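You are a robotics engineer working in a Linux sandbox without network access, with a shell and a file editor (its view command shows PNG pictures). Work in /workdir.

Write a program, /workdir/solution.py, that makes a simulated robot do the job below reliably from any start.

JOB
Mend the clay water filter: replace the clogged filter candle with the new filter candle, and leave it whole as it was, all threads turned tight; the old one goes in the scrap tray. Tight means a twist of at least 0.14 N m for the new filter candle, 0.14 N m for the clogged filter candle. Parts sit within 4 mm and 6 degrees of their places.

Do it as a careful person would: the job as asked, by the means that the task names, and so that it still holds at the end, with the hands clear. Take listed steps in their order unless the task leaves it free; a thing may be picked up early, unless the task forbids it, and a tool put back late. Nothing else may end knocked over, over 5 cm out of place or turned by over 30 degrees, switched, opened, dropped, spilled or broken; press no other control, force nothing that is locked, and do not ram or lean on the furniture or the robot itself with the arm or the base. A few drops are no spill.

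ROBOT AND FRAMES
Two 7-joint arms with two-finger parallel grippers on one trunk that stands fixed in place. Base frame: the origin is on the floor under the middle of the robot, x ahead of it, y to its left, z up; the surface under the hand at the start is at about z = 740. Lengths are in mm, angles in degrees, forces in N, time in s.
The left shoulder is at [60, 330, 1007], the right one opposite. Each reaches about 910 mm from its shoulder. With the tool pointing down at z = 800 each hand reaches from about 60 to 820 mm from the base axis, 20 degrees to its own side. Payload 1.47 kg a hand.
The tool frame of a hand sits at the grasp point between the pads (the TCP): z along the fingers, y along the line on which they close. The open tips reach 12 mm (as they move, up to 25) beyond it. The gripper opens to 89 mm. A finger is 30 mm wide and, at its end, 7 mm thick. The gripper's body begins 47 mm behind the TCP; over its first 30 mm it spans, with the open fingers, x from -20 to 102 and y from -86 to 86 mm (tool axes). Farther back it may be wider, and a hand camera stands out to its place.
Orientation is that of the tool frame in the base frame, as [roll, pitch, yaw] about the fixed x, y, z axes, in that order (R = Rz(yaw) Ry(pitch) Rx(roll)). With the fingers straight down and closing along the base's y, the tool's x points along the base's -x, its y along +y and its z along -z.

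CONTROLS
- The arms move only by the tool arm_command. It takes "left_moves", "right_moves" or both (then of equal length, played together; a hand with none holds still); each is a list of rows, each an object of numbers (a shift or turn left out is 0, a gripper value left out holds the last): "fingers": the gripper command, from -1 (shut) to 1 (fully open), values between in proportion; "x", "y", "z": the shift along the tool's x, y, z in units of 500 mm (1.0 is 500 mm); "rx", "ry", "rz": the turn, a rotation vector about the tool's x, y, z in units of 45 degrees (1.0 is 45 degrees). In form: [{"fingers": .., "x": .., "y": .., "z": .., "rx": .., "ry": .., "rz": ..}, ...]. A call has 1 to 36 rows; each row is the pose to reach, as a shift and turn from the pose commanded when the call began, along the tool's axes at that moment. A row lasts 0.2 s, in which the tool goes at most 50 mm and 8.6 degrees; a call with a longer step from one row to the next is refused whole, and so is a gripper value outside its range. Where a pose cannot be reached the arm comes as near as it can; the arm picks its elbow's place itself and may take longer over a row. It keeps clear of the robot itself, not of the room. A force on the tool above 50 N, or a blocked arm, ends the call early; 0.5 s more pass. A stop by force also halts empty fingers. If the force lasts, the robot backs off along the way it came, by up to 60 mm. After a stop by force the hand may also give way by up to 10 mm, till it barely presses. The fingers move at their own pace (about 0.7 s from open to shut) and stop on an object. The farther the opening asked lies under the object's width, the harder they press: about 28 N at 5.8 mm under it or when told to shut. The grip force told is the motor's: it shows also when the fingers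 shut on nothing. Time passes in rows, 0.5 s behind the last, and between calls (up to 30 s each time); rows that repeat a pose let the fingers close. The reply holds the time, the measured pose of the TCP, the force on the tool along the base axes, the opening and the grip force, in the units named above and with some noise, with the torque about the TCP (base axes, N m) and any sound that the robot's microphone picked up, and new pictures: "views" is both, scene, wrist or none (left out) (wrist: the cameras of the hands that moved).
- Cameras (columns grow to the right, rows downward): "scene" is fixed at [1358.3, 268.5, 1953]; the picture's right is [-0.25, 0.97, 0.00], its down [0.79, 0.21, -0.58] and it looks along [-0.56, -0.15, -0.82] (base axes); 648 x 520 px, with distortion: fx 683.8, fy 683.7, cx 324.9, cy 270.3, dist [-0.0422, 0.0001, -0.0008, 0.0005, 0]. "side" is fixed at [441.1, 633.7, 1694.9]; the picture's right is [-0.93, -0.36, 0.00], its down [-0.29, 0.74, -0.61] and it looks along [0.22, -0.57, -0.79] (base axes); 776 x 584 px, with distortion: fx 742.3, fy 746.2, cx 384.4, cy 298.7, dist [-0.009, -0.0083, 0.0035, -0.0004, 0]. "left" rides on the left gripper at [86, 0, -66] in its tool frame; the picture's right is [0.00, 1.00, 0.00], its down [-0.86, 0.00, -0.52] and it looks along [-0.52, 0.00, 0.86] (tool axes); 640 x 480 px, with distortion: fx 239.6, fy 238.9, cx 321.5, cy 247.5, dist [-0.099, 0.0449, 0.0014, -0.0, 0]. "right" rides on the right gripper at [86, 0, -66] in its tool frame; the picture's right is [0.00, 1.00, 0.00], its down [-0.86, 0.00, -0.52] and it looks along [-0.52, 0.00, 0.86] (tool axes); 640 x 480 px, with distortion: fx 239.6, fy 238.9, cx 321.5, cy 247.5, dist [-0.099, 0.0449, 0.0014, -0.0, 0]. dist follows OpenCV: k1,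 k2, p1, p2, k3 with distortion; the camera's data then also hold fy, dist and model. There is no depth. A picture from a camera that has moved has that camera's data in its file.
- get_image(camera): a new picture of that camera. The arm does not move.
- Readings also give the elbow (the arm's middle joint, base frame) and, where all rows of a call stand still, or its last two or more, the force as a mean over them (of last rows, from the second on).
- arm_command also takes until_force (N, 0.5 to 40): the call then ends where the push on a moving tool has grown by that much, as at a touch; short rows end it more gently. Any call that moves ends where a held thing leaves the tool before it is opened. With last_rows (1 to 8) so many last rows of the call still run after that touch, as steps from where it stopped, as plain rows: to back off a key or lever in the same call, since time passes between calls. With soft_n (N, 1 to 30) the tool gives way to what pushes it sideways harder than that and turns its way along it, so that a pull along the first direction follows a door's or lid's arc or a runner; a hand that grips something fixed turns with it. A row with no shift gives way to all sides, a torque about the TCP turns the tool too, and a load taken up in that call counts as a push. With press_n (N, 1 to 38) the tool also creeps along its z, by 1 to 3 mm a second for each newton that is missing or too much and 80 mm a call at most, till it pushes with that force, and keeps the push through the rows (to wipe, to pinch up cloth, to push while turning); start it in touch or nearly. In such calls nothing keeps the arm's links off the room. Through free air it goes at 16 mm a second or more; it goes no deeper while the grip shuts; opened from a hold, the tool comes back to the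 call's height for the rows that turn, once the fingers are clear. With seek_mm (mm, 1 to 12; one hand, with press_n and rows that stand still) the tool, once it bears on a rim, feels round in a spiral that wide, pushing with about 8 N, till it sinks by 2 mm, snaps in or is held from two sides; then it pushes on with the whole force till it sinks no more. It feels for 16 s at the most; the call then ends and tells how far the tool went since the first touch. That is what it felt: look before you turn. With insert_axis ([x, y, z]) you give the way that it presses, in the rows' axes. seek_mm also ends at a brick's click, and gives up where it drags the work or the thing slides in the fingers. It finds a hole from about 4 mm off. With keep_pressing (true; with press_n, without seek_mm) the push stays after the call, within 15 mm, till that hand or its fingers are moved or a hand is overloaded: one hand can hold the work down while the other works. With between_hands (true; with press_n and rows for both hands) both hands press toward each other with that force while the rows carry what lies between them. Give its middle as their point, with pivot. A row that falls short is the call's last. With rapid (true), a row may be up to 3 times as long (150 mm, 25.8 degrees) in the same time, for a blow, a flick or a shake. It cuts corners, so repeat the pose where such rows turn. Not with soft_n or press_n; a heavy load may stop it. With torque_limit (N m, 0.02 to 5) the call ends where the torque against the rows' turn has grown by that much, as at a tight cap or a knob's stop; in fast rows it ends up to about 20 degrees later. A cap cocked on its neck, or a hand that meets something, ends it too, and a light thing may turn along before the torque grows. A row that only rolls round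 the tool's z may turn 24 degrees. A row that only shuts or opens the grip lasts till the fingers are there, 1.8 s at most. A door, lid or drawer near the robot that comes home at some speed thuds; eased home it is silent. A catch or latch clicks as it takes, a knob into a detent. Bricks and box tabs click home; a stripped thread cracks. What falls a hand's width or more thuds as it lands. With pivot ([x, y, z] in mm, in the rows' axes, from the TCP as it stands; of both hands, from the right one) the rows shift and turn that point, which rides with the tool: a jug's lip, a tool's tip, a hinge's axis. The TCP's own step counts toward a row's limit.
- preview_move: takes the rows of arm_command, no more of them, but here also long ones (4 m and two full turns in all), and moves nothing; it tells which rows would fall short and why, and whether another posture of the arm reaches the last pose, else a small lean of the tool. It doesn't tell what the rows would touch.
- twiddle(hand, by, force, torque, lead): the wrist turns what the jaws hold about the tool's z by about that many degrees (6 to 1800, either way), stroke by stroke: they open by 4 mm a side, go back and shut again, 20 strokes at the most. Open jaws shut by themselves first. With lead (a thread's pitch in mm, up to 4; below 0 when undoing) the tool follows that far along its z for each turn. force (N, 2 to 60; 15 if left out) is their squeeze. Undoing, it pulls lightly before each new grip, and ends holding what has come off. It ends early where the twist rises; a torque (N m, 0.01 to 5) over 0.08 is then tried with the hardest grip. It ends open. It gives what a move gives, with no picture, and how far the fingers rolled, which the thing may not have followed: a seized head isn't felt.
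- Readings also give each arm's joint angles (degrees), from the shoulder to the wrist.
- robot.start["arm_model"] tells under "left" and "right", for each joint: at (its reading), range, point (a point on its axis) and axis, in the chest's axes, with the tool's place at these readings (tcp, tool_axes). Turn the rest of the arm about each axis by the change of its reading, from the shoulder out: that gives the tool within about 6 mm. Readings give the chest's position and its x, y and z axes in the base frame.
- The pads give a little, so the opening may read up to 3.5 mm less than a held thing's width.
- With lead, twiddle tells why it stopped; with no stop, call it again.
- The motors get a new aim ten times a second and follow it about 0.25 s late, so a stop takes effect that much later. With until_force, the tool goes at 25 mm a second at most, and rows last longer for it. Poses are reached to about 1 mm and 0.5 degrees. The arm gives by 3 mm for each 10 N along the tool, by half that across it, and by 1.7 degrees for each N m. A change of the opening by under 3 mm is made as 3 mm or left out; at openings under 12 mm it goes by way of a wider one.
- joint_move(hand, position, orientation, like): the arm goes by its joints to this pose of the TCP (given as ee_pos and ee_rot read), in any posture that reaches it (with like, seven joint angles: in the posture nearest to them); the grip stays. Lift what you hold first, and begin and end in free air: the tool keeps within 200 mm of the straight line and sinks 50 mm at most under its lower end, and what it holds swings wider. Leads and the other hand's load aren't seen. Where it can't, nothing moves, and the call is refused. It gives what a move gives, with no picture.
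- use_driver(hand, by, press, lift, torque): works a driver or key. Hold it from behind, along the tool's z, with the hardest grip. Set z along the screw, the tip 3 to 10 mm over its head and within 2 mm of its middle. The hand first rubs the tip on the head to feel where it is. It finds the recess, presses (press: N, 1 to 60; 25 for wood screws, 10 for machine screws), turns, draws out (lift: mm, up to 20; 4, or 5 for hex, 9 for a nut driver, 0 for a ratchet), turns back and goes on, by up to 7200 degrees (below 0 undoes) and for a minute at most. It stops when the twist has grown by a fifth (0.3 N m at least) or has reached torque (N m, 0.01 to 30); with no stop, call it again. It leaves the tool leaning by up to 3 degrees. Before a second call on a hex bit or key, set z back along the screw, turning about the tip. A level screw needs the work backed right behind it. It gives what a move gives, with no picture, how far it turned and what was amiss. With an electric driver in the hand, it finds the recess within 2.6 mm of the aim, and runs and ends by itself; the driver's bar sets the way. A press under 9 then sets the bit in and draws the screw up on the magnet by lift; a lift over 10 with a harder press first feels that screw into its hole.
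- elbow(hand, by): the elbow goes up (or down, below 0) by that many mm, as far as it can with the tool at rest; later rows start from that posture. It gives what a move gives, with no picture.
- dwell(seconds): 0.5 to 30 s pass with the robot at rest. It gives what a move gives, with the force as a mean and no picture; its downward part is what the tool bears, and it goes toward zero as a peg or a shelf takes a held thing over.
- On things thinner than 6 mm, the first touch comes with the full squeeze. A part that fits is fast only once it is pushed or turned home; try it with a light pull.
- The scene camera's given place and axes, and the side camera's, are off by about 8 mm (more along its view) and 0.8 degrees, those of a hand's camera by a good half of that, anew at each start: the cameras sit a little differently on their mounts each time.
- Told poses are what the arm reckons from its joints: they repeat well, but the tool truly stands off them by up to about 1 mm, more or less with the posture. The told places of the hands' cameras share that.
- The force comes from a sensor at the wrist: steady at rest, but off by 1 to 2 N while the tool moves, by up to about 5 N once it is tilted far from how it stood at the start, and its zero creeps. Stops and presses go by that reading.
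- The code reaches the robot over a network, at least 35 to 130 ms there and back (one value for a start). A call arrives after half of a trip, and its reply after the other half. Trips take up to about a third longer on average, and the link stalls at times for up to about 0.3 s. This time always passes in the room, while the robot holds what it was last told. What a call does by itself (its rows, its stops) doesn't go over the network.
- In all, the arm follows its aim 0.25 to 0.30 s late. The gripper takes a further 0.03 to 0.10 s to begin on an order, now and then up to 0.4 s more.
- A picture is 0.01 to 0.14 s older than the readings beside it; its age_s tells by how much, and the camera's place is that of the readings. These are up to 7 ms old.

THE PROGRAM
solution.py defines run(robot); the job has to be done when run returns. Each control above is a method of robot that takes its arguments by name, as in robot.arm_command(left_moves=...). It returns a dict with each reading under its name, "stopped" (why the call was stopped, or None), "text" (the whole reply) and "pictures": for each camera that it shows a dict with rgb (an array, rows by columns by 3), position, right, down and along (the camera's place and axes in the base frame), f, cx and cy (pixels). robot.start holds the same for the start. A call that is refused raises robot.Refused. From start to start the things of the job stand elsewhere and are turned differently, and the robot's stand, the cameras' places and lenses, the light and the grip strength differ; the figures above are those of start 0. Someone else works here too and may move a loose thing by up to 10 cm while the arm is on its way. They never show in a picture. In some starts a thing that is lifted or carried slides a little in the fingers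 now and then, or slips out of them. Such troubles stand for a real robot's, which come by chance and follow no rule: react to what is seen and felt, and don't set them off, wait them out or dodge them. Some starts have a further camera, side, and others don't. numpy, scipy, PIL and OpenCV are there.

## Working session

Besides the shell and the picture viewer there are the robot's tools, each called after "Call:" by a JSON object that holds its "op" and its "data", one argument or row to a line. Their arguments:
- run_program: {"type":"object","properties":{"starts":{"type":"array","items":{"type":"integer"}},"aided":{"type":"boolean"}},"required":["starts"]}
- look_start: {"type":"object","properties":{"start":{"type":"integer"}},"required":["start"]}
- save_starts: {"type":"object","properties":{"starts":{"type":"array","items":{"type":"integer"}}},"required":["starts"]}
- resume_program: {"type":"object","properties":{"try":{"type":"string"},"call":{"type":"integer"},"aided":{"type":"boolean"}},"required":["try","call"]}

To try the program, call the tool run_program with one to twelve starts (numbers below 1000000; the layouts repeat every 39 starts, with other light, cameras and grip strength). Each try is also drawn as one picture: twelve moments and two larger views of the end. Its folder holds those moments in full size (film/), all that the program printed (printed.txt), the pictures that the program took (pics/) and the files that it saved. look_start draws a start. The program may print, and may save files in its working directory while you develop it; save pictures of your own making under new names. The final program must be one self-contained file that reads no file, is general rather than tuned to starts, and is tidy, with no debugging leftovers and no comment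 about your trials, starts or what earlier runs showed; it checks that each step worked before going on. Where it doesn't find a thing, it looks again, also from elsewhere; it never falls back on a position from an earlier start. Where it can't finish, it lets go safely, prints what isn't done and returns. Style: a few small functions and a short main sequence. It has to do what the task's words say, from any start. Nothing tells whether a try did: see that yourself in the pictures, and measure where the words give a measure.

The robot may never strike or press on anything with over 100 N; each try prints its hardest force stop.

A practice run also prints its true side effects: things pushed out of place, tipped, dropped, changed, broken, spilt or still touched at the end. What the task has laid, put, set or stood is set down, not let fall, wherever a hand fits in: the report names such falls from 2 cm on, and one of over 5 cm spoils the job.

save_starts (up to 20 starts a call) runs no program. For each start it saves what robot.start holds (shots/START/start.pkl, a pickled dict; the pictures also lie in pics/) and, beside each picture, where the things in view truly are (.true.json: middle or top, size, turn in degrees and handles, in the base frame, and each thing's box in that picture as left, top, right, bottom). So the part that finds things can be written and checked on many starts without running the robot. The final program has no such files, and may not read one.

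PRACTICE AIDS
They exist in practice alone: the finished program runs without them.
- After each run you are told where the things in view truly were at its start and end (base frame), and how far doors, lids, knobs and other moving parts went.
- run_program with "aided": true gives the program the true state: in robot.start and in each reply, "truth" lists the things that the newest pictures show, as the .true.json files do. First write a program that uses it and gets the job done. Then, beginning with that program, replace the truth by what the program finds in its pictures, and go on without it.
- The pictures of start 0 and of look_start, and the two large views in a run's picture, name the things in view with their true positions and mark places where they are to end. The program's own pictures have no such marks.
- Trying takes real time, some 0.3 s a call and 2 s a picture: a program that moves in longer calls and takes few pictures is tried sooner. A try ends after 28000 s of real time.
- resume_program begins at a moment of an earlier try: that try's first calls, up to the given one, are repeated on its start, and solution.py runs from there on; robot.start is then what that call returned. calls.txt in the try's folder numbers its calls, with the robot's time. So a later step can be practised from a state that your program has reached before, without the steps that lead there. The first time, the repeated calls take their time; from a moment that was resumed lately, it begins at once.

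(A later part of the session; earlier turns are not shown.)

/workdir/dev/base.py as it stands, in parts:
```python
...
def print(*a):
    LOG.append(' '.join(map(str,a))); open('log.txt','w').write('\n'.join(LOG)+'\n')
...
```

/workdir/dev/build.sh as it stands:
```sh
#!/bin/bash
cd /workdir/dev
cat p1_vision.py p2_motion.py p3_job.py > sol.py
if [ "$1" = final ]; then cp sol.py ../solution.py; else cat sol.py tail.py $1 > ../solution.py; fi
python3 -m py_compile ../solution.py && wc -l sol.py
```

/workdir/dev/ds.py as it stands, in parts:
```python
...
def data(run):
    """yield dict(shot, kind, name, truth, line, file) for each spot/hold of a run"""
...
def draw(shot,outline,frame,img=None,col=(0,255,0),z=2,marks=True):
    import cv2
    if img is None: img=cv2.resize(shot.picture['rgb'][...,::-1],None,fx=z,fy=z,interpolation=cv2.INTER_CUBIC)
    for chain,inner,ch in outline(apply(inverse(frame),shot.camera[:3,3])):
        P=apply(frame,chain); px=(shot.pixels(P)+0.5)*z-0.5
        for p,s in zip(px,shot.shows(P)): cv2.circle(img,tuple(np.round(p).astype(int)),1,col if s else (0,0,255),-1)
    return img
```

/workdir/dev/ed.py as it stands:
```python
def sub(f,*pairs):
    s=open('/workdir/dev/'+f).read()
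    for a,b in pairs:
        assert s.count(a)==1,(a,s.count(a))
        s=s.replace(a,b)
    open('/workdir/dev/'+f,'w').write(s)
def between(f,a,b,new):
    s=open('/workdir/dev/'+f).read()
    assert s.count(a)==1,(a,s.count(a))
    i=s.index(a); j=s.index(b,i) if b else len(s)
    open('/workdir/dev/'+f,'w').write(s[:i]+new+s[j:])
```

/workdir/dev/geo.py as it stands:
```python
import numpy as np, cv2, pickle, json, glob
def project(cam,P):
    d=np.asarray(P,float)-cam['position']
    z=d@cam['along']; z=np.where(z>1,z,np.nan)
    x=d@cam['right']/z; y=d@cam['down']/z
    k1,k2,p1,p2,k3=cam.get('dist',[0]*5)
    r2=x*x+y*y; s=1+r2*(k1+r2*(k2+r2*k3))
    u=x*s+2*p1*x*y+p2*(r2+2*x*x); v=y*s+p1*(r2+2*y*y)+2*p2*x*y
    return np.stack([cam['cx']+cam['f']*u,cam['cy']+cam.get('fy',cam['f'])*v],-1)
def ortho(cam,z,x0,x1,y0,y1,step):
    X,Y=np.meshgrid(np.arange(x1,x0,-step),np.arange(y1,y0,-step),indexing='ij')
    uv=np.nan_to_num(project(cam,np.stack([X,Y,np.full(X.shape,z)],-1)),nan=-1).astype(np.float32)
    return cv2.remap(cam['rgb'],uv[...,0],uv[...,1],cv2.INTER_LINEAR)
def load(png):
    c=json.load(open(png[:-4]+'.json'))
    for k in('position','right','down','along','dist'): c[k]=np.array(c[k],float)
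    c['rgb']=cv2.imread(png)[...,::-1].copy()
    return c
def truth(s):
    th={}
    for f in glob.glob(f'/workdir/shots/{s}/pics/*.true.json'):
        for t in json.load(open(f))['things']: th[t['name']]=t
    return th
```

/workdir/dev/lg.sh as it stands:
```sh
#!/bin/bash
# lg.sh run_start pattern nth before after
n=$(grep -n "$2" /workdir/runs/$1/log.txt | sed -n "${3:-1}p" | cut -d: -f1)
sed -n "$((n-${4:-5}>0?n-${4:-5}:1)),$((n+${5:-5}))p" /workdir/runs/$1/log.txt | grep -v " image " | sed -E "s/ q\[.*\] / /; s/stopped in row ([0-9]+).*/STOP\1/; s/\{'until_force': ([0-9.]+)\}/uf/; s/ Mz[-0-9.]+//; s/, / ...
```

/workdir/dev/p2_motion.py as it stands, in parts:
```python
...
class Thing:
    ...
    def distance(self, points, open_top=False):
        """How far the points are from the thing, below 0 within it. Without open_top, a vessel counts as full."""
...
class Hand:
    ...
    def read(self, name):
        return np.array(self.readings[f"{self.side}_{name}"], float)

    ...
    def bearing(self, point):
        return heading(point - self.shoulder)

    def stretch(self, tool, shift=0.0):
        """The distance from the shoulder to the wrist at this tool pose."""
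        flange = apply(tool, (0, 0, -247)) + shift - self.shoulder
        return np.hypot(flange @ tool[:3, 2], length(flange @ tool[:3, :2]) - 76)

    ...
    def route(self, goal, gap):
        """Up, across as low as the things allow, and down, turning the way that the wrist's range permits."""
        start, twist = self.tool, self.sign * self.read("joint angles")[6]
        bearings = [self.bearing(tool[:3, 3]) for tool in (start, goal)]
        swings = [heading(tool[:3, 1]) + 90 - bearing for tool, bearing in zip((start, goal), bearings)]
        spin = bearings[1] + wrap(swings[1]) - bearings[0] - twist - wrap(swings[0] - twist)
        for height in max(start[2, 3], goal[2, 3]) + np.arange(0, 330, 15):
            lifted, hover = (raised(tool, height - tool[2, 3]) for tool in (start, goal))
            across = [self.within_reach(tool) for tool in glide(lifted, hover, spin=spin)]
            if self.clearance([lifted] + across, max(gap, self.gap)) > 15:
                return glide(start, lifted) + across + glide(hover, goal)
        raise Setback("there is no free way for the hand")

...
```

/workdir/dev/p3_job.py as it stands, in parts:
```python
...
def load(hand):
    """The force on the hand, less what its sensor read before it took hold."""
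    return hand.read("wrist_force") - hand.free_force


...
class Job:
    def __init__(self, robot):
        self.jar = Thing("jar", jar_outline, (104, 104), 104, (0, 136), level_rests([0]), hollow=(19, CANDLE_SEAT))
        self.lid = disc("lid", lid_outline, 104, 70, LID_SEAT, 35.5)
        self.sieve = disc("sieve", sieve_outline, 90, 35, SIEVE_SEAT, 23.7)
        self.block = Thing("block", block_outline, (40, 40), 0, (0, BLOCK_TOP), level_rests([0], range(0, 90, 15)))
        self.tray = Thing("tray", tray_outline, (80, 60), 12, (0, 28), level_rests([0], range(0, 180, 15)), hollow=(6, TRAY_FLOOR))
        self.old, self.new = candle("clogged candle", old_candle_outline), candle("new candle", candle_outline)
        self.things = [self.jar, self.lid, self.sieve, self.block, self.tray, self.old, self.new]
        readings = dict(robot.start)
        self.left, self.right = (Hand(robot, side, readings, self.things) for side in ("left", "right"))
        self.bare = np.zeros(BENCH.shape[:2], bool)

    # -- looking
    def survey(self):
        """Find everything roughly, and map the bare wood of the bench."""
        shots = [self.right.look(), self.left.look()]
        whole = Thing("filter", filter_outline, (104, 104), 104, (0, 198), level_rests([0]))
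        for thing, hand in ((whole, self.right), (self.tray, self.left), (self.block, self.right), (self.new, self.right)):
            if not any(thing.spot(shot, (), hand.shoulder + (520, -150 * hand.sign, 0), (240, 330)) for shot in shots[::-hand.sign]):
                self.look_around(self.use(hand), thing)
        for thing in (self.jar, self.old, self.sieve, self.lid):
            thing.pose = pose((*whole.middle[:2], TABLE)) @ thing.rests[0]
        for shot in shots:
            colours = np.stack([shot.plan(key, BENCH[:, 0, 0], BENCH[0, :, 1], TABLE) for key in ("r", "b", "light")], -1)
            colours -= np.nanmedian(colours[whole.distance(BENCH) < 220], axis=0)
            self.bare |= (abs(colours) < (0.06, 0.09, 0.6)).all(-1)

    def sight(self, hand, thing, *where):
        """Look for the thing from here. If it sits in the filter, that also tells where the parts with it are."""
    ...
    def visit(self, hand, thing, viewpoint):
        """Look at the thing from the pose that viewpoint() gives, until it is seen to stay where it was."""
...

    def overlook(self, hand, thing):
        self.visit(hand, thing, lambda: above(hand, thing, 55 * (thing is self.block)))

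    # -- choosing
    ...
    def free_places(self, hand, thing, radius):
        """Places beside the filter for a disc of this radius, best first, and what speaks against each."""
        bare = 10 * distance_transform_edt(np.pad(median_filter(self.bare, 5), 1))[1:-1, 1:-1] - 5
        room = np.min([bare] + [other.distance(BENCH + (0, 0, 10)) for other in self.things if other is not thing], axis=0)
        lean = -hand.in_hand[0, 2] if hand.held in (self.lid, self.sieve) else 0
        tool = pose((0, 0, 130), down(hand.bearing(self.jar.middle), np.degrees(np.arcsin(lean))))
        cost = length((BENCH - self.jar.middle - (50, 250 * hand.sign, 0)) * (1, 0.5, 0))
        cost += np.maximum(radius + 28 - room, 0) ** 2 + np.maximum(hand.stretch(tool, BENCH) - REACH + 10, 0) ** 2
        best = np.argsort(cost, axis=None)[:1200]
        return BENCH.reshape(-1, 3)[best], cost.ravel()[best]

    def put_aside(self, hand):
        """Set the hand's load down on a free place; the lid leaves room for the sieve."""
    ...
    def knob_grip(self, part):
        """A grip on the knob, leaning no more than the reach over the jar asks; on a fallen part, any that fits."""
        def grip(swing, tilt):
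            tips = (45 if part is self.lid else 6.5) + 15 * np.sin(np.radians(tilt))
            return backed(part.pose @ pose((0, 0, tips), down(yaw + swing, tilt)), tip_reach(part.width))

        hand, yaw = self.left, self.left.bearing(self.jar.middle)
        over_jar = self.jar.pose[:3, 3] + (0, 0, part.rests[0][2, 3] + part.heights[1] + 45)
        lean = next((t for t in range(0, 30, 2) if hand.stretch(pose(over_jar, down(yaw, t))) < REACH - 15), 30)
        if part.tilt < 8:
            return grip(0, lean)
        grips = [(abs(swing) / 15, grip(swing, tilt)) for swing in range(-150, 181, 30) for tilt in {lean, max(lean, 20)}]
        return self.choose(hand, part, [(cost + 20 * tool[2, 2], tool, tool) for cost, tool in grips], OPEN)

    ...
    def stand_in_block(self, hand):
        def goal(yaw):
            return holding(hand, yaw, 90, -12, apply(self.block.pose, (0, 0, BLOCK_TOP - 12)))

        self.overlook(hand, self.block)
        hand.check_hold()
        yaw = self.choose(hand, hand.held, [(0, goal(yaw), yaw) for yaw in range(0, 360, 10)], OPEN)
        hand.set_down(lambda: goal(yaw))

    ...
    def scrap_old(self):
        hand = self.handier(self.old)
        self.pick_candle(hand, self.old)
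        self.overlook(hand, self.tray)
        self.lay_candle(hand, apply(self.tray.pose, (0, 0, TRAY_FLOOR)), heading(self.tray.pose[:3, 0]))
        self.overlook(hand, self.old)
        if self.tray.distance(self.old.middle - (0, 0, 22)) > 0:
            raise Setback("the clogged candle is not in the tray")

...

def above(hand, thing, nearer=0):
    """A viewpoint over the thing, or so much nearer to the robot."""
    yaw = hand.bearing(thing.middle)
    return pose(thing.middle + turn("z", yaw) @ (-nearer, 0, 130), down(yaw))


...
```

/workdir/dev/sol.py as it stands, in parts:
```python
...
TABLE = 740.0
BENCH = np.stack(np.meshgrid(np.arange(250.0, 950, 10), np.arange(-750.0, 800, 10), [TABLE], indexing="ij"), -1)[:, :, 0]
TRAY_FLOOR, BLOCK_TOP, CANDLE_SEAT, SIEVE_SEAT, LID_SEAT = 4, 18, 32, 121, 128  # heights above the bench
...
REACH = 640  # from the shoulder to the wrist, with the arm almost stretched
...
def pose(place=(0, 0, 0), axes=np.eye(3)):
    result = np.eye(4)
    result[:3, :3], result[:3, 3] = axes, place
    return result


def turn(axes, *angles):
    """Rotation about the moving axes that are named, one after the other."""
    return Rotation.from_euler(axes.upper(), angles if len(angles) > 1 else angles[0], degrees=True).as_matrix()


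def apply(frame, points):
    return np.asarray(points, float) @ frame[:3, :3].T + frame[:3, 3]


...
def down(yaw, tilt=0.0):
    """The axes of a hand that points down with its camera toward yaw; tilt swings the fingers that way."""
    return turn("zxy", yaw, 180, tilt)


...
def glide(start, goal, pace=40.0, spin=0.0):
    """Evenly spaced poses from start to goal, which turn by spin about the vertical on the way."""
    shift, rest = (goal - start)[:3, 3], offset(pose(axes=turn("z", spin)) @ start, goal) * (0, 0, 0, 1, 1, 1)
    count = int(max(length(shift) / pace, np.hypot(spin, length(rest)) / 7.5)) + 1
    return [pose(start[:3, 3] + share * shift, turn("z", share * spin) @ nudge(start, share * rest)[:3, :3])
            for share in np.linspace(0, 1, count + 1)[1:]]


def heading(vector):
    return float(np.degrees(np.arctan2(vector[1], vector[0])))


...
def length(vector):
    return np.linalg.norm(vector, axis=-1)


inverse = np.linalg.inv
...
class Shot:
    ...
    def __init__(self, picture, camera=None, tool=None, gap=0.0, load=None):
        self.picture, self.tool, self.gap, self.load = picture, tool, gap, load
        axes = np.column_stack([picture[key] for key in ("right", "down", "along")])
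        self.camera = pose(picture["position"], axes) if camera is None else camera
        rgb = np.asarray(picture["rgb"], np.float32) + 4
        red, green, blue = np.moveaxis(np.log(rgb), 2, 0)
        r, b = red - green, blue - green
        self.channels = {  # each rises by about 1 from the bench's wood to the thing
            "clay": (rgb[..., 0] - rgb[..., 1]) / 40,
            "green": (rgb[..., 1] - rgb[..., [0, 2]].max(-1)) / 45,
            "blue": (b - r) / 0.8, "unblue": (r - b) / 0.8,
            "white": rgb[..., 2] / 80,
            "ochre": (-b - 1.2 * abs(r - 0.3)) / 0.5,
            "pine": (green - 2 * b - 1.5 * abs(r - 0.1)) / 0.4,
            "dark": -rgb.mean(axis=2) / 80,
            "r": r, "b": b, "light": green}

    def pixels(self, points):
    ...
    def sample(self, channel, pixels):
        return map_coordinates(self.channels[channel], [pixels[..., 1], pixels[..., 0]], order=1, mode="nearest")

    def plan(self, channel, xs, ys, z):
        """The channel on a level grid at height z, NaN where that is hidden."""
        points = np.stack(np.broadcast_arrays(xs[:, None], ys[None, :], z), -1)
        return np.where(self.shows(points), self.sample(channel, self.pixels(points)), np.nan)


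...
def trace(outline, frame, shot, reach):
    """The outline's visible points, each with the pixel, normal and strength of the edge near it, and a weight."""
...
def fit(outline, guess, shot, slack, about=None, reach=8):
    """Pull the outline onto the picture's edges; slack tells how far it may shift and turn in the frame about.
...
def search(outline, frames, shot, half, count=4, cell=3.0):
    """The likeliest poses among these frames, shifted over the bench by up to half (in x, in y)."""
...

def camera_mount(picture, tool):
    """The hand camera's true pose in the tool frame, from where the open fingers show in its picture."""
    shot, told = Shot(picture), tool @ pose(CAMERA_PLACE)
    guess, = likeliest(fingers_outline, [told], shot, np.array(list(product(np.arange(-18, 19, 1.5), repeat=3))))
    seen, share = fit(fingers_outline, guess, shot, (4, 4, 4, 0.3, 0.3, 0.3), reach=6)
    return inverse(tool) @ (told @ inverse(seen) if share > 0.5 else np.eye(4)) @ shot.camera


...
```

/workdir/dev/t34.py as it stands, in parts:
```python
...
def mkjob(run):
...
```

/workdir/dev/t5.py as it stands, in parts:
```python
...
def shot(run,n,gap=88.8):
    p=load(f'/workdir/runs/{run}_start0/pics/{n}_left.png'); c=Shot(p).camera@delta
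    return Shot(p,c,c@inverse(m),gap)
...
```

```bash
cd /workdir/dev; cat > t38.py <<'E'
from ds import *
from multiprocessing import Pool
KS=(4,12,20,30,45)
def one(run):
    out={}
    L=open(run+'/log.txt').read()
    if 'DROP clogged' in L: return out
    D=[d for d in data(run) if d['name']=='clogged candle']
    S=[d for d in D if d['kind']=='spot']; H=[d for d in D if d['kind']=='hold']
    if len(S)<2: return out
    for tag,d in (('thread',S[0]),('tray',S[1]),('hold',H[0])):
        sh=d['shot']()
        if tag=='hold':
            c=np.array(re.search(r'\] \[(.*?)\] tilt',d['line'])[1].split(),float); g=pose(c-(0,0,37)); sl=(4,4,4,2,2,.01)
        else:
            c=np.array(re.search(r'\] \[(.*?)\] ax',d['line'])[1].split(),float); ax=np.array(eval(re.search(r'ax(\[.*?\])',d['line'])[1]))
            g=pose((c[0],c[1],772)) if tag=='thread' else pose((c[0],c[1],770.2),turn('zy',heading(ax),91.4))@pose((0,0,-37)); sl=(10,10,.5,.3,.3,10 if tag=='tray' else .01)
        for k in KS:
            rgb=np.asarray(sh.picture['rgb'],np.float32)+k; R_,G,B=np.moveaxis(np.log(rgb),2,0); r,b=R_-G,B-G
            q=(90+4)/(90+k)
            sh.channels['ochre']=(-b-1.2*abs(r-0.3*q))/(0.5*q**1.5)
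            f,s=fit(old_candle_outline,g,sh,sl); f2,s2=fit(old_candle_outline,f,sh,(10,10,8,5,5,sl[5]))
            out[tag,k]=(s,s2,apply(f2,(0,0,37))[2]-apply(g,(0,0,37))[2])
    return out
runs=sorted(glob.glob('../runs/01[256]_start*'))
with Pool(2) as p: R=p.map(one,runs)
for k in sorted({k for r in R for k in r}):
    v=np.array([r[k] for r in R if k in r]); print(k,len(v),'mean',v.mean(0),'min',np.sort(v[:,0])[:4],'dz sd',v[:,2].std().round(1))
E
python3 t38.py
```

```text
('hold', 4) 23 mean [0.86 0.87 0.04] min [0.63 0.66 0.76 0.8 ] dz sd 0.3
('hold', 12) 23 mean [0.87 0.88 0.08] min [0.66 0.75 0.76 0.83] dz sd 0.3
('hold', 20) 23 mean [0.87 0.87 0.09] min [0.73 0.74 0.79 0.79] dz sd 0.3
('hold', 30) 23 mean [0.87 0.9  0.07] min [0.67 0.74 0.83 0.83] dz sd 0.3
('hold', 45) 23 mean [0.87 0.9  0.01] min [0.62 0.78 0.81 0.81] dz sd 0.3
('thread', 4) 23 mean [0.9  0.95 1.09] min [0.66 0.69 0.79 0.86] dz sd 1.2
('thread', 12) 23 mean [0.91 0.96 0.73] min [0.69 0.73 0.78 0.79] dz sd 1.2
('thread', 20) 23 mean [0.92 0.96 0.54] min [0.72 0.73 0.79 0.79] dz sd 1.2
('thread', 30) 23 mean [0.92 0.97 0.4 ] min [0.7  0.73 0.79 0.79] dz sd 1.1
('thread', 45) 23 mean [0.92 0.97 0.27] min [0.73 0.75 0.79 0.79] dz sd 1.1
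('tray', 4) 23 mean [0.57 0.86 6.04] min [0.46 0.49 0.49 0.49] dz sd 1.4
('tray', 12) 23 mean [0.59 0.9  6.13] min [0.46 0.49 0.5  0.5 ] dz sd 1.2
('tray', 20) 23 mean [0.62 0.92 5.89] min [0.46 0.49 0.5  0.5 ] dz sd 1.2
('tray', 30) 23 mean [0.64 0.93 5.52] min [0.49 0.49 0.5  0.5 ] dz sd 1.2
('tray', 45) 23 mean [0.68 0.93 5.08] min [0.49 0.5  0.51 0.51] dz sd 1.2
```

```bash
cd /workdir/dev; cat > t39.py <<'E'
from ds import *
from multiprocessing import Pool
OL={'clogged candle':(old_candle_outline,37),'new candle':(candle_outline,37),'block':(block_outline,9)}
def chans(sh,k):
    rgb=np.asarray(sh.picture['rgb'],np.float32)+k; R_,G,B=np.moveaxis(np.log(rgb),2,0); r,b=R_-G,B-G
    if k==4: return
    sh.channels.update(ochre=(-b-1.2*abs(r-0.25))/0.35,blue=(b-r)/0.65,unblue=(r-b)/0.65,pine=(G-2*b-1.5*abs(r-0.1))/0.35)
def one(run):
    out=[]
    if 'DROP' in open(run+'/log.txt').read(): return out
    for d in data(run):
        if d['name'] not in OL or d['kind']!='spot' or 'False' in d['line'] and d['name']!='clogged candle': continue
        ol,h=OL[d['name']]
        c=np.array(re.search(r'\] \[(.*?)\] ax',d['line'])[1].split(),float); ax=np.array(eval(re.search(r'ax(\[.*?\])',d['line'])[1])); yaw=float(re.search(r'yaw (\S+)',d['line'])[1])
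        lying=abs(ax[2])<.5
        g=pose(c,turn('zy',heading(ax),np.degrees(np.arccos(ax[2]))) if lying else turn('z',yaw))@pose((0,0,-h))
        sh=d['shot'](); row=[]
        for k in (4,24):
            chans(sh,k)
            tray=lying and d['name']=='clogged candle'
            f,s=fit(ol,g,sh,(10,10,8,5,5,10) if tray else (10,10,.5,.3,.3,10 if lying or h==9 else .01)); row+=[s,length(apply(f,(0,0,h))[:2]-d['truth'][:2]) if d['truth'] is not None else np.nan]
        out.append(((d['name'],'lying' if lying else 'up','far' if d['tool'][2,3]>1000 else 'near'),row))
    return out
runs=sorted(glob.glob('../runs/01[2356]_start*'))
with Pool(2) as p: R=[x for r in p.map(one,runs) for x in r]
for k in sorted({k for k,_ in R}):
    v=np.array([r for kk,r in R if kk==k]); print(k,len(v),np.nanmean(v,0),np.sort(v[:,0])[:4],np.sort(v[:,2])[:4])
E
python3 t39.py 2>/dev/null
```

```text
('block', 'up', 'far') 32 [0.9  1.8  0.92 1.83] [0.55 0.72 0.73 0.78] [0.6  0.78 0.78 0.78]
('block', 'up', 'near') 68 [0.86  nan 0.87  nan] [0.59 0.59 0.59 0.59] [0.59 0.59 0.61 0.61]
('clogged candle', 'lying', 'far') 1 [0.69  nan 0.8   nan] [0.69] [0.8]
('clogged candle', 'lying', 'near') 33 [0.87  nan 0.93  nan] [0.63 0.72 0.75 0.77] [0.61 0.73 0.89 0.9 ]
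('clogged candle', 'up', 'near') 23 [0.91  nan 0.93  nan] [0.76 0.77 0.79 0.86] [0.74 0.78 0.81 0.88]
('new candle', 'lying', 'far') 33 [0.83 2.13 0.85 2.08] [0.22 0.5  0.53 0.64] [0.22 0.53 0.53 0.64]
('new candle', 'lying', 'near') 57 [0.92  nan 0.93  nan] [0.58 0.65 0.74 0.75] [0.58 0.72 0.73 0.75]
('new candle', 'up', 'near') 44 [0.91  nan 0.93  nan] [0.72 0.77 0.8  0.82] [0.75 0.84 0.84 0.86]
```

```bash
cd /workdir/dev; cat > t33.py <<'E'
from ds import *
import cv2
ims=[]
for run in ['../runs/016_start53']:
  D=[d for d in data(run) if d['name']=='clogged candle' and d['kind']=='spot']
  for d in (D[1],D[3]):
    sh=d['shot'](); c=np.array([513,266,770.])
    g=pose((c[0],c[1],770.2),turn('zy',90,91.4))@pose((0,0,-37))
    f,s=fit(old_candle_outline,g,sh,(10,10,.5,.3,.3,10)); print(s,apply(f,(0,0,37)))
    im=draw(sh,old_candle_outline,f,z=4); p=(sh.pixels(c)*4).astype(int)
    for m in trace(old_candle_outline,f,sh,4): cv2.circle(im,tuple(((m[3:5]+.5)*4).astype(int)),2,(255,255,255) if m[7]>.25 else (0,0,255),-1)
    ch=cv2.resize(np.clip(sh.channels['ochre']*60+100,0,255).astype(np.uint8),None,fx=4,fy=4,interpolation=cv2.INTER_CUBIC)[...,None].repeat(3,2)
    ims.append(np.hstack([i[p[1]-200:p[1]+200,p[0]-300:p[0]+300] for i in (im,ch)]))
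cv2.imwrite('z.png',np.vstack(ims))
E
python3 t33.py
```

```text
0.4896986853035326 [504.97 265.16 770.29]
0.5116469562005039 [505.42 265.   770.27]
```

View /workdir/dev/z.png

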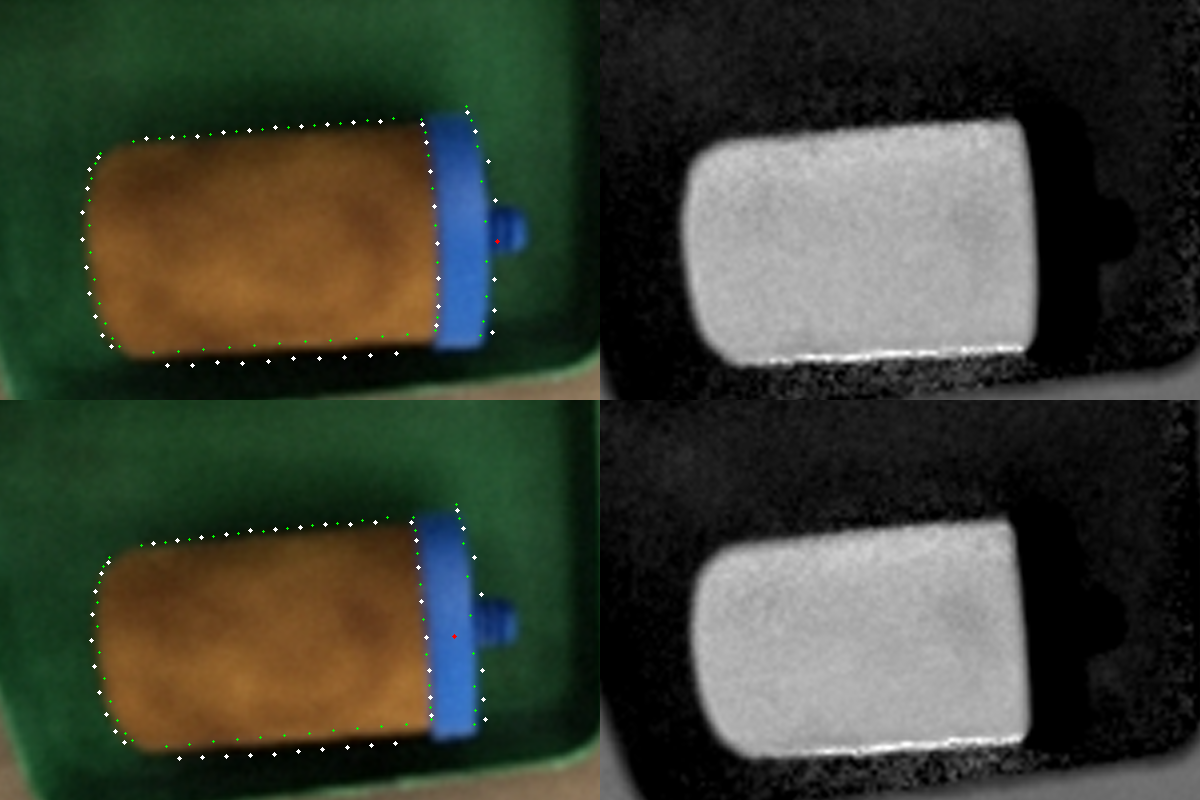

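```bash
cd /workdir/dev; cat > t40.py <<'E'
from ds import *
from multiprocessing import Pool
def V(sh,k):
    rgb=np.asarray(sh.picture['rgb'],np.float32); R,G,B=np.moveaxis(rgb,2,0)
    if k=='lin': return (G-B-0.9*abs(R-1.42*G))/35
    if k=='lin2': return (G-1.2*B-0.9*abs(R-1.45*G))/35
    if k=='lin3': return (G-1.4*B-0.8*abs(R-1.45*G))/35
    if k=='old': return sh.channels['ochre0']
    if k=='mix': return sh.channels['ochre0']*np.minimum(R/70,1)
KS=('old','mix','lin','lin2','lin3')
def one(run):
    out=[]
    for d in data(run):
        if d['name']!='clogged candle': continue
        if d['kind']=='hold':
            if float(re.search(r'tilt (\S+)',d['line'])[1])>3: continue
            c=np.array(re.search(r'\] \[(.*?)\] tilt',d['line'])[1].split(),float); g=pose(c-(0,0,37)); sl=(4,4,4,2,2,.01); tag='hold'
        else:
            if 'False' in d['line']: continue
            c=np.array(re.search(r'\] \[(.*?)\] ax',d['line'])[1].split(),float); ax=np.array(eval(re.search(r'ax(\[.*?\])',d['line'])[1]))
            z=d['truth'][2] if d['truth'] is not None else 809 if ax[2]>.9 else 770
            if ax[2]>.9 and z==809: g=pose((c[0],c[1],772)); sl=(10,10,.5,.3,.3,.01); tag='thread'
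            elif z in(766,770,798) and abs(ax[2])<.3:
                if d['truth'] is not None: c=d['truth']
                g=pose((c[0],c[1],z+.2),turn('zy',heading(ax),91.4))@pose((0,0,-37)); sl=(10,10,.5,.3,.3,10); tag={766:'bench',770:'tray',798:'jar'}[z]
            else: continue
        sh=d['shot'](); sh.channels['ochre0']=sh.channels['ochre']
        for k in KS:
            sh.channels['ochre']=V(sh,k)
            f,s=fit(old_candle_outline,g,sh,sl); f2,s2=fit(old_candle_outline,f,sh,(10,10,8,5,5,sl[5]))
            out.append(((tag,k),(s,s2,apply(f2,(0,0,37))[2]-apply(g,(0,0,37))[2],length(apply(f,(0,0,37))[:2]-d['truth'][:2]) if d['truth'] is not None else np.nan)))
    return out
runs=sorted(glob.glob('../runs/01[23456]_start*'))
with Pool(2) as p: R=[x for r in p.map(one,runs) for x in r]
for k in sorted({k for k,_ in R}):
    v=np.array([r for kk,r in R if kk==k]); print(k,len(v),np.nanmean(v,0),np.sort(v[:,0])[:4],v[:,2].std().round(1))
E
python3 t40.py 2>/dev/null
```

```text
('hold', 'lin') 49 [ 0.78  0.78 -0.31  1.2 ] [0.51 0.55 0.58 0.61] 0.5
('hold', 'lin2') 49 [ 0.8   0.8  -0.26  1.18] [0.48 0.55 0.65 0.65] 0.4
('hold', 'lin3') 49 [ 0.81  0.81 -0.3   1.18] [0.53 0.57 0.67 0.73] 0.3
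('hold', 'mix') 49 [ 0.85  0.86 -0.36  1.17] [0.64 0.68 0.69 0.72] 0.3
('hold', 'old') 49 [0.86 0.87 0.06 1.03] [0.63 0.66 0.7  0.74] 0.3
('jar', 'lin') 3 [ 0.63  0.73 -4.53  3.35] [0.42 0.68 0.77] 0.4
('jar', 'lin2') 3 [ 0.66  0.77 -4.41  3.4 ] [0.45 0.73 0.81] 0.4
('jar', 'lin3') 3 [ 0.72  0.78 -3.71  3.42] [0.52 0.8  0.83] 0.4
('jar', 'mix') 3 [ 0.74  0.79 -2.1   3.55] [0.51 0.85 0.88] 2.4
('jar', 'old') 3 [0.74 0.81 0.96 3.48] [0.58 0.72 0.93] 2.7
('thread', 'lin') 44 [ 0.89  0.97 -0.71  1.49] [0.72 0.74 0.75 0.75] 0.9
('thread', 'lin2') 44 [ 0.92  0.98 -0.59  1.48] [0.74 0.76 0.78 0.78] 0.9
('thread', 'lin3') 44 [ 0.93  0.98 -0.44  1.46] [0.73 0.75 0.77 0.8 ] 0.9
('thread', 'mix') 44 [0.91 0.94 0.83 1.49] [0.68 0.69 0.77 0.79] 1.0
('thread', 'old') 44 [0.91 0.95 0.83 1.5 ] [0.66 0.69 0.77 0.79] 1.0
('tray', 'lin') 55 [0.89 0.92 2.3  0.86] [0.53 0.76 0.77 0.79] 1.3
('tray', 'lin2') 55 [0.84 0.9  2.46 0.84] [0.57 0.59 0.66 0.71] 1.3
('tray', 'lin3') 55 [0.78 0.87 2.99 0.85] [0.56 0.57 0.58 0.6 ] 1.7
('tray', 'mix') 55 [0.83 0.92 3.11 0.82] [0.55 0.55 0.58 0.65] 1.6
('tray', 'old') 55 [0.6  0.86 5.65 1.14] [0.46 0.46 0.48 0.48] 1.9
```

```bash
cd /workdir/dev; cat > t41.py <<'E'
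from ds import *
import cv2
R=pickle.load(open('/tmp/bare.pkl','rb')); A=[]; ims=[]
for name,C,P,bare in R:
    J=P['jar'][:3,3]; d=BENCH-J
    near=length(d[...,:2])<324
    off=np.fmin(*[(abs(c-np.nanmedian(c[near],axis=0))/(.055,.09,.6)).max(-1) for c in C])
    wood=off<1
    rows,cols=wood.sum(1)>30,wood.sum(0)>12
    b=np.outer(rows,cols)&(off<1.7)
    xs=BENCH[rows,0,0]; ys=BENCH[0,cols,1]
    A.append([xs[0]-J[0],ys[-1]-J[1],ys[0]-J[1],len(xs)-(xs[-1]-xs[0])/10-1,len(ys)-(ys[-1]-ys[0])/10-1])
    ims.append(np.pad((median_filter(b,5)*200+median_filter(bare,5)*55).astype(np.uint8)[::-1,::-1],2,constant_values=128))
A=np.array(A); print(np.percentile(A,[0,5,50,95,100],axis=0))
cv2.imwrite('z.png',np.vstack([np.hstack(ims[i:i+7]) for i in range(0,56,7)]))
E
python3 t41.py
```

```text
[[-214.65  638.72 -658.56    0.     -6.  ]
 [-210.9   642.1  -649.92    0.      0.  ]
 [-206.83  650.33 -640.48    0.      0.  ]
 [-203.74  655.44 -637.08    0.      0.  ]
 [-202.19  659.41 -636.2     0.      0.  ]]
```

View /workdir/dev/z.png

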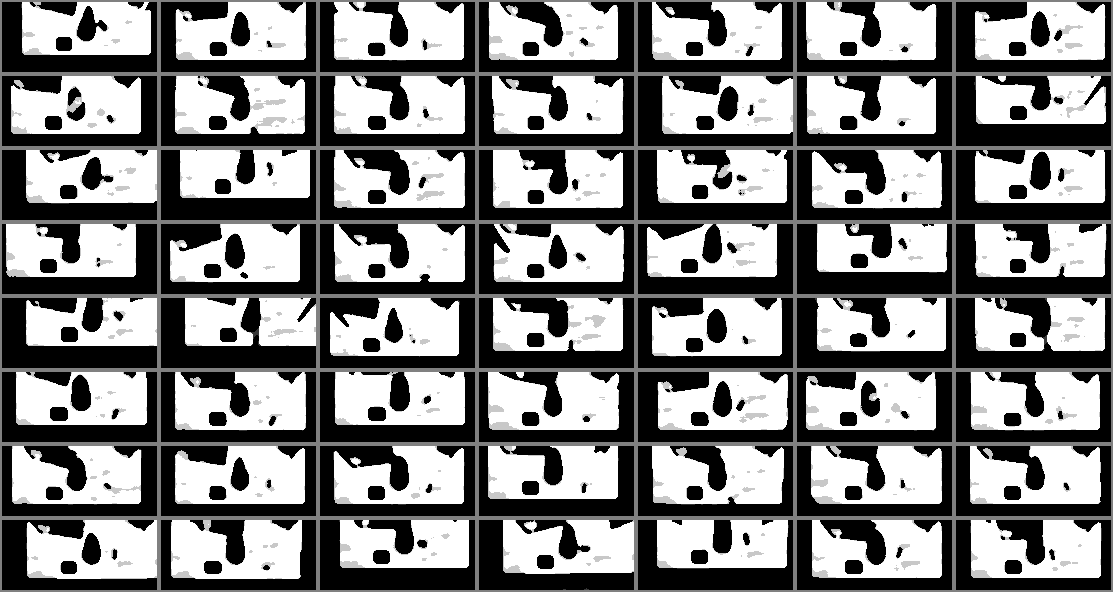

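```bash
cd /workdir/dev; python3 - <<'E'
from ed import *
sub('p1_vision.py',('''"ochre": (-b - 1.2 * abs(r - 0.3)) / 0.5,''','''"ochre": (-b - 1.2 * abs(r - 0.3)) / 0.5 * np.minimum(rgb[..., 0] / 75, 1),'''))
sub('p3_job.py',('''        for shot in shots:
            colours = np.stack([shot.plan(key, BENCH[:, 0, 0], BENCH[0, :, 1], TABLE) for key in ("r", "b", "light")], -1)
            colours -= np.nanmedian(colours[whole.distance(BENCH) < 220], axis=0)
            self.bare |= (abs(colours) < (0.06, 0.09, 0.6)).all(-1)
''','''        self.bare = bare_wood(shots, whole.distance(BENCH) < 220)
'''),('''        self.bare = np.zeros(BENCH.shape[:2], bool)
''','''        self.bare = None
'''),
('''        room = np.min([bare] + [other.distance(BENCH + (0, 0, 10)) for other in self.things if other is not thing], axis=0)
''','''        room = np.min([other.distance(BENCH + (0, 0, 10)) for other in self.things if other is not thing], axis=0)
'''),
('''        cost += np.maximum(radius + 28 - room, 0) ** 2 + np.maximum(hand.stretch(tool, BENCH) - REACH + 10, 0) ** 2
''','''        lacks = radius + 28 - room, 10 * (radius + 10 - room), radius + 20 - bare, hand.stretch(tool, BENCH) - REACH + 10
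        cost += (np.maximum(lacks, 0) ** 2).sum(0)
'''))
sub('p1_vision.py',('''def camera_mount(picture, tool):''','''def bare_wood(shots, sample):
    """Which places of the grid BENCH are on the bench and look like the wood in most of the sample."""
    plans = [np.stack([shot.plan(key, BENCH[:, 0, 0], BENCH[0, :, 1], TABLE) for key in ("r", "b", "light")], -1) for shot in shots]
    unlike = np.fmin(*[(abs(plan - np.nanmedian(plan[sample], axis=0)) / (0.055, 0.09, 0.6)).max(-1) for plan in plans])
    return (unlike < 1.7) & np.outer((unlike < 1).sum(1) > 30, (unlike < 1).sum(0) > 12)


def camera_mount(picture, tool):'''))
sub('p2_motion.py',("glide(lifted, hover, spin=spin)]","glide(lifted, hover, 14 if self.held else 40, spin)]"),
('''"""Up, across as low as the things allow, and down, turning the way that the wrist's range permits."""''',
'''"""Up, across as low as the things allow and gently with a load, and down, turning as the wrist permits."""'''))
E
./build.sh; cat > t42.py <<'E'
from t34 import *
import sol
R=pickle.load(open('/tmp/bare.pkl','rb')); j=mkjob('../runs/016_start59'); rng=np.random.default_rng(0); A=[]
for mover in (0,1,1):
  for name,C,P,bare in R:
    for t in j.things: t.pose=P[t.name].copy()
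    J=P['jar'][:3,3]; near=length((BENCH-J)[...,:2])<324
    off=np.fmin(*[(abs(c-np.nanmedian(c[near],axis=0))/(.055,.09,.6)).max(-1) for c in C]); j.bare=(off<1.7)&np.outer((off<1).sum(1)>30,(off<1).sum(0)>12)
    if mover:
        while 1:
            j.tray.pose=pose(turn('z',rng.uniform(0,360))@(rng.uniform(40,100),0,0))@P['tray']
            if j.tray.distance(J+(0,0,10))>110 and j.tray.pose[0,3]>J[0]-160: break
    h=j.left; row=[]
    for part in (j.lid,j.sieve):
        g=j.knob_grip(part); h.held=part; h.in_hand=inverse(g)@part.pose
        def ld(place): part.pose=pose(place); h.held=None
        j.level_down=ld; j.put_aside(h); p=part.pose[:3,3]
        b=10*distance_transform_edt(np.pad(median_filter(j.bare,5),1))[1:-1,1:-1]-5
        row+=[min(o.distance(p+(0,0,10)) for o in j.things if o is not part)-part.corner,b[int(round((p[0]-250)/10)),int(round((p[1]+750)/10))]-part.corner,h.stretch(pose(p-(0,0,part.rests[0][2,3])+(g[:3,3]-J),g[:3,:3]))]
    A.append(row)
    if min(row)<14: print(name,mover,np.array(row),J[:2],j.lid.pose[:2,3],j.sieve.pose[:2,3])
print(np.percentile(A,[0,5,50,100],axis=0))
E
python3 t42.py
```

```text
1080 sol.py
013_start20 0 [ 25.51  18.28 522.38  25.32   5.   418.67] [675.38 -52.53] [710. 340.] [560. 500.]
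013_start22 0 [ 22.86  11.42 522.23  18.6   15.   427.67] [677.33 -50.35] [710. 340.] [570. 500.]
014_start33 0 [ 24.73  18.28 522.5   25.32   5.   418.83] [672.19 -53.43] [710. 340.] [560. 500.]
014_start35 0 [ 21.57  11.83 465.92  12.16  -5.   382.2 ] [ 679.23 -104.99] [680. 310.] [550. 470.]
014_start36 0 [ 17.92  13.07 481.89  12.16   5.   391.74] [ 675.59 -101.25] [690. 300.] [560. 460.]
016_start59 0 [ 24.78  11.42 522.28  25.32   5.   418.56] [675.3  -50.36] [710. 340.] [560. 500.]
016_start61 0 [ 21.72  11.42 522.31  18.6   15.   427.77] [672.79 -49.4 ] [710. 340.] [570. 500.]
012_start1 1 [ 27.32  22.53 503.37  21.63  12.7  559.78] [576.23  -5.88] [630. 420.] [680. 190.]
013_start20 1 [ 60.64   1.   420.31  12.16  35.38 549.98] [675.38 -52.53] [570. 490.] [730. 360.]
013_start22 1 [ 30.66  11.42 522.23  18.6   15.   427.67] [677.33 -50.35] [710. 340.] [570. 500.]
014_start32 1 [130.11  11.   463.53  19.7   12.7  577.12] [627.73  50.37] [530. 590.] [700. 460.]
014_start33 1 [ 19.83  33.13 524.27  11.18   5.   418.83] [672.19 -53.43] [710. 360.] [560. 500.]
014_start35 1 [ 12.85  21.   498.39  12.16  -5.   382.2 ] [ 679.23 -104.99] [710. 340.] [550. 470.]
014_start36 1 [ 14.42  52.25 494.63  18.6  -15.   381.41] [ 675.59 -101.25] [700. 340.] [540. 480.]
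016_start52 1 [153.21  11.   396.43  25.32  15.   496.29] [577.08  -0.21] [480. 540.] [630. 380.]
016_start59 1 [ 69.78  11.42 522.28  25.32   5.   418.56] [675.3  -50.36] [710. 340.] [560. 500.]
016_start61 1 [ 58.9   11.42 522.31  18.6   15.   427.77] [672.79 -49.4 ] [710. 340.] [570. 500.]
012_start8 1 [ 26.65  21.   500.61  18.73   5.   576.72] [577.18 -50.1 ] [630. 400.] [690. 160.]
013_start20 1 [ 13.5   39.66 539.48   8.48  -5.   413.7 ] [675.38 -52.53] [720. 400.] [550. 510.]
013_start22 1 [ 19.22  35.22 525.11  11.18   5.   422.59] [677.33 -50.35] [710. 370.] [560. 510.]
014_start33 1 [ 19.89  53.79 538.03  14.09  -5.   413.85] [672.19 -53.43] [720. 390.] [550. 510.]
014_start35 1 [ 11.81  32.42 491.05  20.01 -25.   373.05] [ 679.23 -104.99] [700. 360.] [530. 490.]
014_start36 1 [ 62.35  13.07 481.89  12.16   5.   391.74] [ 675.59 -101.25] [690. 300.] [560. 460.]
014_start37 1 [ 32.06  21.   436.57  19.9   -0.13 539.3 ] [578.07  47.97] [510. 570.] [670. 410.]
015_start47 1 [121.8   11.   373.06  16.75  15.   514.45] [576.48 -54.06] [480. 480.] [650. 350.]
016_start59 1 [ 16.54  41.   535.08  12.16   5.   418.56] [675.3  -50.36] [720. 370.] [560. 500.]
016_start61 1 [ 40.16  11.42 522.31  18.6   15.   427.77] [672.79 -49.4 ] [710. 340.] [570. 500.]
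[[ 11.81   1.   370.97   8.48 -25.   356.49]
 [ 20.47  11.42 396.62  12.83   5.   400.95]
 [ 65.71  31.   505.    28.04  19.02 536.05]
 [180.5   91.   620.11  50.79  38.42 626.69]]
```

```bash
cd /workdir/dev; cat > t43.py <<'E'
import glob,re,sys,numpy as np
for run in sorted(glob.glob('../runs/'+sys.argv[1]+'_start*')):
    last={}
    for l in open(run+'/log.txt'):
        m=re.match(r'\s+spot (.*?) True \[.*?\] \[(.*?)\]',l)
        if m:
            n='jar' if m[1]=='filter' else m[1]; p=np.array(m[2].split(),float)[:2]
            if n in last and np.linalg.norm(p-last[n])>12: print(run[8:],n,last[n],p)
            last[n]=p
        m=re.match(r'> take (.*)',l)
        if m: last.pop(m[1].strip(),None)
E
python3 t43.py '01[0256]'
```

```text
010_start12 sieve [650.3 220. ] [639.4 192.1]
010_start5 lid [650.3 450.2] [676.8 508.5]
010_start5 lid [676.8 508.5] [686.3 530.4]
012_start11 sieve [561.5 288.3] [571.7 280.9]
015_start40 new candle [ 510.6 -262.9] [ 458.7 -292.3]
015_start40 new candle [ 458.7 -292.3] [ 457.2 -308.1]
015_start46 new candle [ 461. -258.] [ 449.7 -326.7]
015_start46 new candle [ 449.7 -326.7] [ 451.3 -366.1]
015_start49 sieve [652.5 220.7] [687.2 173.5]
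015_start49 sieve [687.2 173.5] [721.2 154.2]
015_start51 lid [616.8 -25.6] [5.772e+02 3.000e-01]
```

```bash
cd /workdir/dev; W=150 ./lg.sh 015_start46 "> fit_new" 1 0 24; W=150 ./lg.sh 015_start49 "> put_back sieve" 1 0 20;  W=150 ./lg.sh 015_start40 "> fit_new" 1 0 20 | grep -v "^#"
```

```text
> fit_new
#91 [164] l n10  p[349.4 330.9 1056.7] r[179.9 0.0 0.1] F[-0.1 0.1 -0.2] g88.9 q7 14  
#92 [166] r n11  p[461.2 -257.5 896.7] r[179.9 0.0 10.1] F[0.5 -0.2 0.2] g88.9 q7 1  
   spot new candle True [0.75,0.82] [461.0 -258.0 766.3] ax[0.226,0.974,-0.024] yaw -103.1 
   spot block True [1.0] [470.8 -139.5 749.4] ax[0.0,-0.002,1.0] yaw -0.3 
> pick_candle new candle
#95 [170] r n14  p[466.1 -235.2 829.6] r[180.0 21.4 77.4] F[-1.2 0.7 0.1] g88.9 q7 -42  
   spot new candle True [0.0,0.02,0.97,0.46,0.46,0.23] [449.7 -326.7 766.2] ax[0.341,0.94,-0.024] yaw -109.9 
#97 [172] r n5  p[456.8 -305.8 830.7] r[-179.9 21.3 69.9] F[-1.2 0.5 -0.1] g88.9 q7 -43  
   spot new candle True [0.05,0.02,1.0,0.49,0.48,0.33] [451.3 -366.1 766.4] ax[0.326,0.945,-0.023] yaw -109.1 
#99 [174] r n4  p[459.2 -344.6 830.8] r[-179.9 21.3 70.6] F[-1.1 0.7 0.2] g88.9 q7 -47  
   spot new candle True [1.0,1.0] [451.4 -366.0 766.3] ax[0.326,0.945,-0.024] yaw -109.0 
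> take new candle
#101 [175] r n1  p[459.1 -344.3 830.6] r[-179.9 21.4 70.9] F[-1.2 0.7 -0.1] g66.1 q7 -48  
#102 [177] r n4  p[463.2 -332.1 802.8] r[-179.9 21.4 70.9] F[-1.2 0.7 0.2] g66.1 q7 -45  
#103 [179] r n7 uf p[458.6 -344.0 770.7] r[-179.9 21.4 70.9] F[-1.3 0.7 0.2] g66.1 q7 -43  
#104 [180] r n1  p[458.5 -344.2 771.0] r[179.7 21.2 70.8] F[-1.4 0.4 0.4] g49.3 q7 -43  
#105 [182] r n7 uf p[459.0 -344.4 795.9] r[179.6 21.1 70.8] F[-1.1 1.0 -1.5] g49.3 q7 -45  
   hold new candle [0.67,0.61,0.6,0.4,0.39,0.46,0.39,0.67,0.57] change [1.3 0.2 -2.3 0.0 1.3 0.0] [452.4 -364.1 792.2] tilt 89.8 
> put_back sieve
#161 [300] r n18  p[349.6 -329.7 1056.8] r[-180.0 0.0 -0.2] F[0.4 0.1 0.0] g88.8 q7 10  
#162 [304] l n16  p[579.5 0.2 936.9] r[179.9 0.1 -32.5] F[0.1 0.1 0.0] g88.8 q7 -5  
   spot jar True [0.88] [579.8 0.9 806.5] ax[-0.001,0.001,1.0] yaw 0.0 
#164 [307] l n11  p[652.4 220.9 826.1] r[-179.7 -0.2 -32.1] F[-0.1 0.1 0.0] g88.8 q7 -30  
   spot sieve True [0.1,0.25,0.1,0.11,0.18,0.13,0.32,0.46,0.49,0.41,0.69,0.21,0.41] [687.2 173.5 767.5] ax[-0.087,-0.094,0.992] yaw 1.3 
#166 [310] l n5  p[680.8 166.6 856.0] r[-172.8 -1.6 -31.1] F[-0.2 0.5 -0.3] g88.8 q7 -19  
   spot sieve True [0.15,0.89,0.17,0.21,0.15] [721.2 154.2 756.8] ax[-0.0,-0.001,1.0] yaw -0.0 
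#168 [312] l n5  p[721.0 154.5 824.5] r[179.9 0.0 -32.3] F[-0.4 0.0 -0.1] g88.8 q7 -23  
   spot sieve True [0.71] [721.7 154.7 757.0] ax[-0.003,0.0,1.0] yaw 0.0 
> take sieve
#170 [314] l n4  p[722.6 154.3 805.8] r[179.9 0.0 -32.3] F[-0.3 0.0 -0.1] g88.8 q7 -23  
#171 [316] l n7 uf p[721.7 155.1 770.1] r[-179.7 -0.3 -32.3] F[0.1 0.2 -0.1] g88.8 q7 -24  
#172 [318] l n1  p[721.7 155.1 770.1] r[-179.7 -0.3 -32.3] F[-0.4 0.1 0.1] g23.6 q7 -24  
#173 [320] l n7 uf p[721.3 154.9 795.2] r[-179.7 -0.3 -32.3] F[-0.3 -0.1 -1.0] g23.6 q7 -24  
   hold sieve [0.9] change [-0.0 0.3 1.1 0.3 0.2 0.0] [721.5 154.6 781.0] tilt 0.8 
> fit_new
   spot new candle True [0.9,1.0] [510.6 -262.9 766.4] ax[0.895,0.446,-0.023] yaw -153.5 
   spot block True [1.0] [470.1 -190.7 749.2] ax[0.0,-0.0,1.0] yaw 0.2 
> pick_candle new candle
   spot new candle True [0.02,0.11,0.43,0.31,0.6,0.23,0.11,0.61,0.39,0.57,0.37,0.15,0.43,0.39] [458.7 -292.3 766.2] ax[-0.148,-0.989,-0.024] yaw 81.5 
   spot new candle True [0.29,0.34,0.76,0.22,0.37,0.76] [457.2 -308.1 766.4] ax[0.101,0.995,-0.023] yaw -95.8 
   spot new candle True [0.78,0.77] [457.3 -309.8 766.0] ax[0.1,0.995,-0.024] yaw -95.7 
> take new candle
```

```bash
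cd /workdir/dev; python3 - <<'E'
from ed import *
sub('p3_job.py',('''        over_jar = self.jar.pose[:3, 3] + (0, 0, part.rests[0][2, 3] + part.heights[1] + 45)
        lean = next((t for t in range(0, 30, 2) if hand.stretch(pose(over_jar, down(yaw, t))) < REACH - 15), 30)
''','''        knobs = [apply(frame, (0, 0, part.heights[1] + 45)) for frame in (part.pose, self.jar.pose @ part.rests[0])]
        lean = next((t for t in range(0, 36, 2) if max(hand.stretch(pose(knob, down(yaw, t))) for knob in knobs) < REACH - 15), 36)
'''),('leaning no more than the reach over the jar asks;','leaning no more than the reach to it and to the jar asks;'),
('''    def overlook(self, hand, thing):
        self.visit(hand, thing, lambda: above(hand, thing, 55 * (thing is self.block)))
''','''    def overlook(self, hand, thing, *shift):
        self.visit(hand, thing, lambda: above(hand, thing, *shift))
'''),
('''        self.overlook(hand, self.block)
''','''        self.overlook(hand, self.block, (-55, 0, 90))
'''),
('''def above(hand, thing, nearer=0):
    """A viewpoint over the thing, or so much nearer to the robot."""
    yaw = hand.bearing(thing.middle)
    return pose(thing.middle + turn("z", yaw) @ (-nearer, 0, 130), down(yaw))
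''','''def above(hand, thing, shift=(0, 0, 130)):
    """A viewpoint over the thing; the shift's x points away from the shoulder."""
    yaw = hand.bearing(thing.middle)
    return pose(thing.middle + turn("z", yaw) @ shift, down(yaw))
'''),
('''        self.overlook(hand, self.old)
''','''        self.overlook(hand, self.old)
        self.sight(hand, self.tray)
'''),
("apply(self.block.pose, (0, 0, BLOCK_TOP - 12))","apply(self.block.pose, (0, 0, BLOCK_TOP - 10))"))
E
./build.sh; timeout 550 python3 mock.py 2>&1 | tail -8
```

```text
1081 sol.py
34 The filter is mended.
     337 139 40 j7 158 ['r:clo y60 t70 s420', 'r:new y90 t70 s472', 'r:new y3 t0 s567']
35 The filter is mended.
     337 139 40 j7 153 ['r:clo y60 t70 s423', 'r:new y90 t70 s488', 'r:new y-3 t0 s593']
36 The filter is mended.
     341 141 40 j7 157 ['r:clo y45 t70 s433', 'r:new y90 t70 s484', 'r:new y-3 t0 s593']
38 The filter is mended.
     321 135 40 j7 150 ['l:clo y270 t75 s437', 'r:new y100 t80 s474', 'r:new y7 t0 s590']
```

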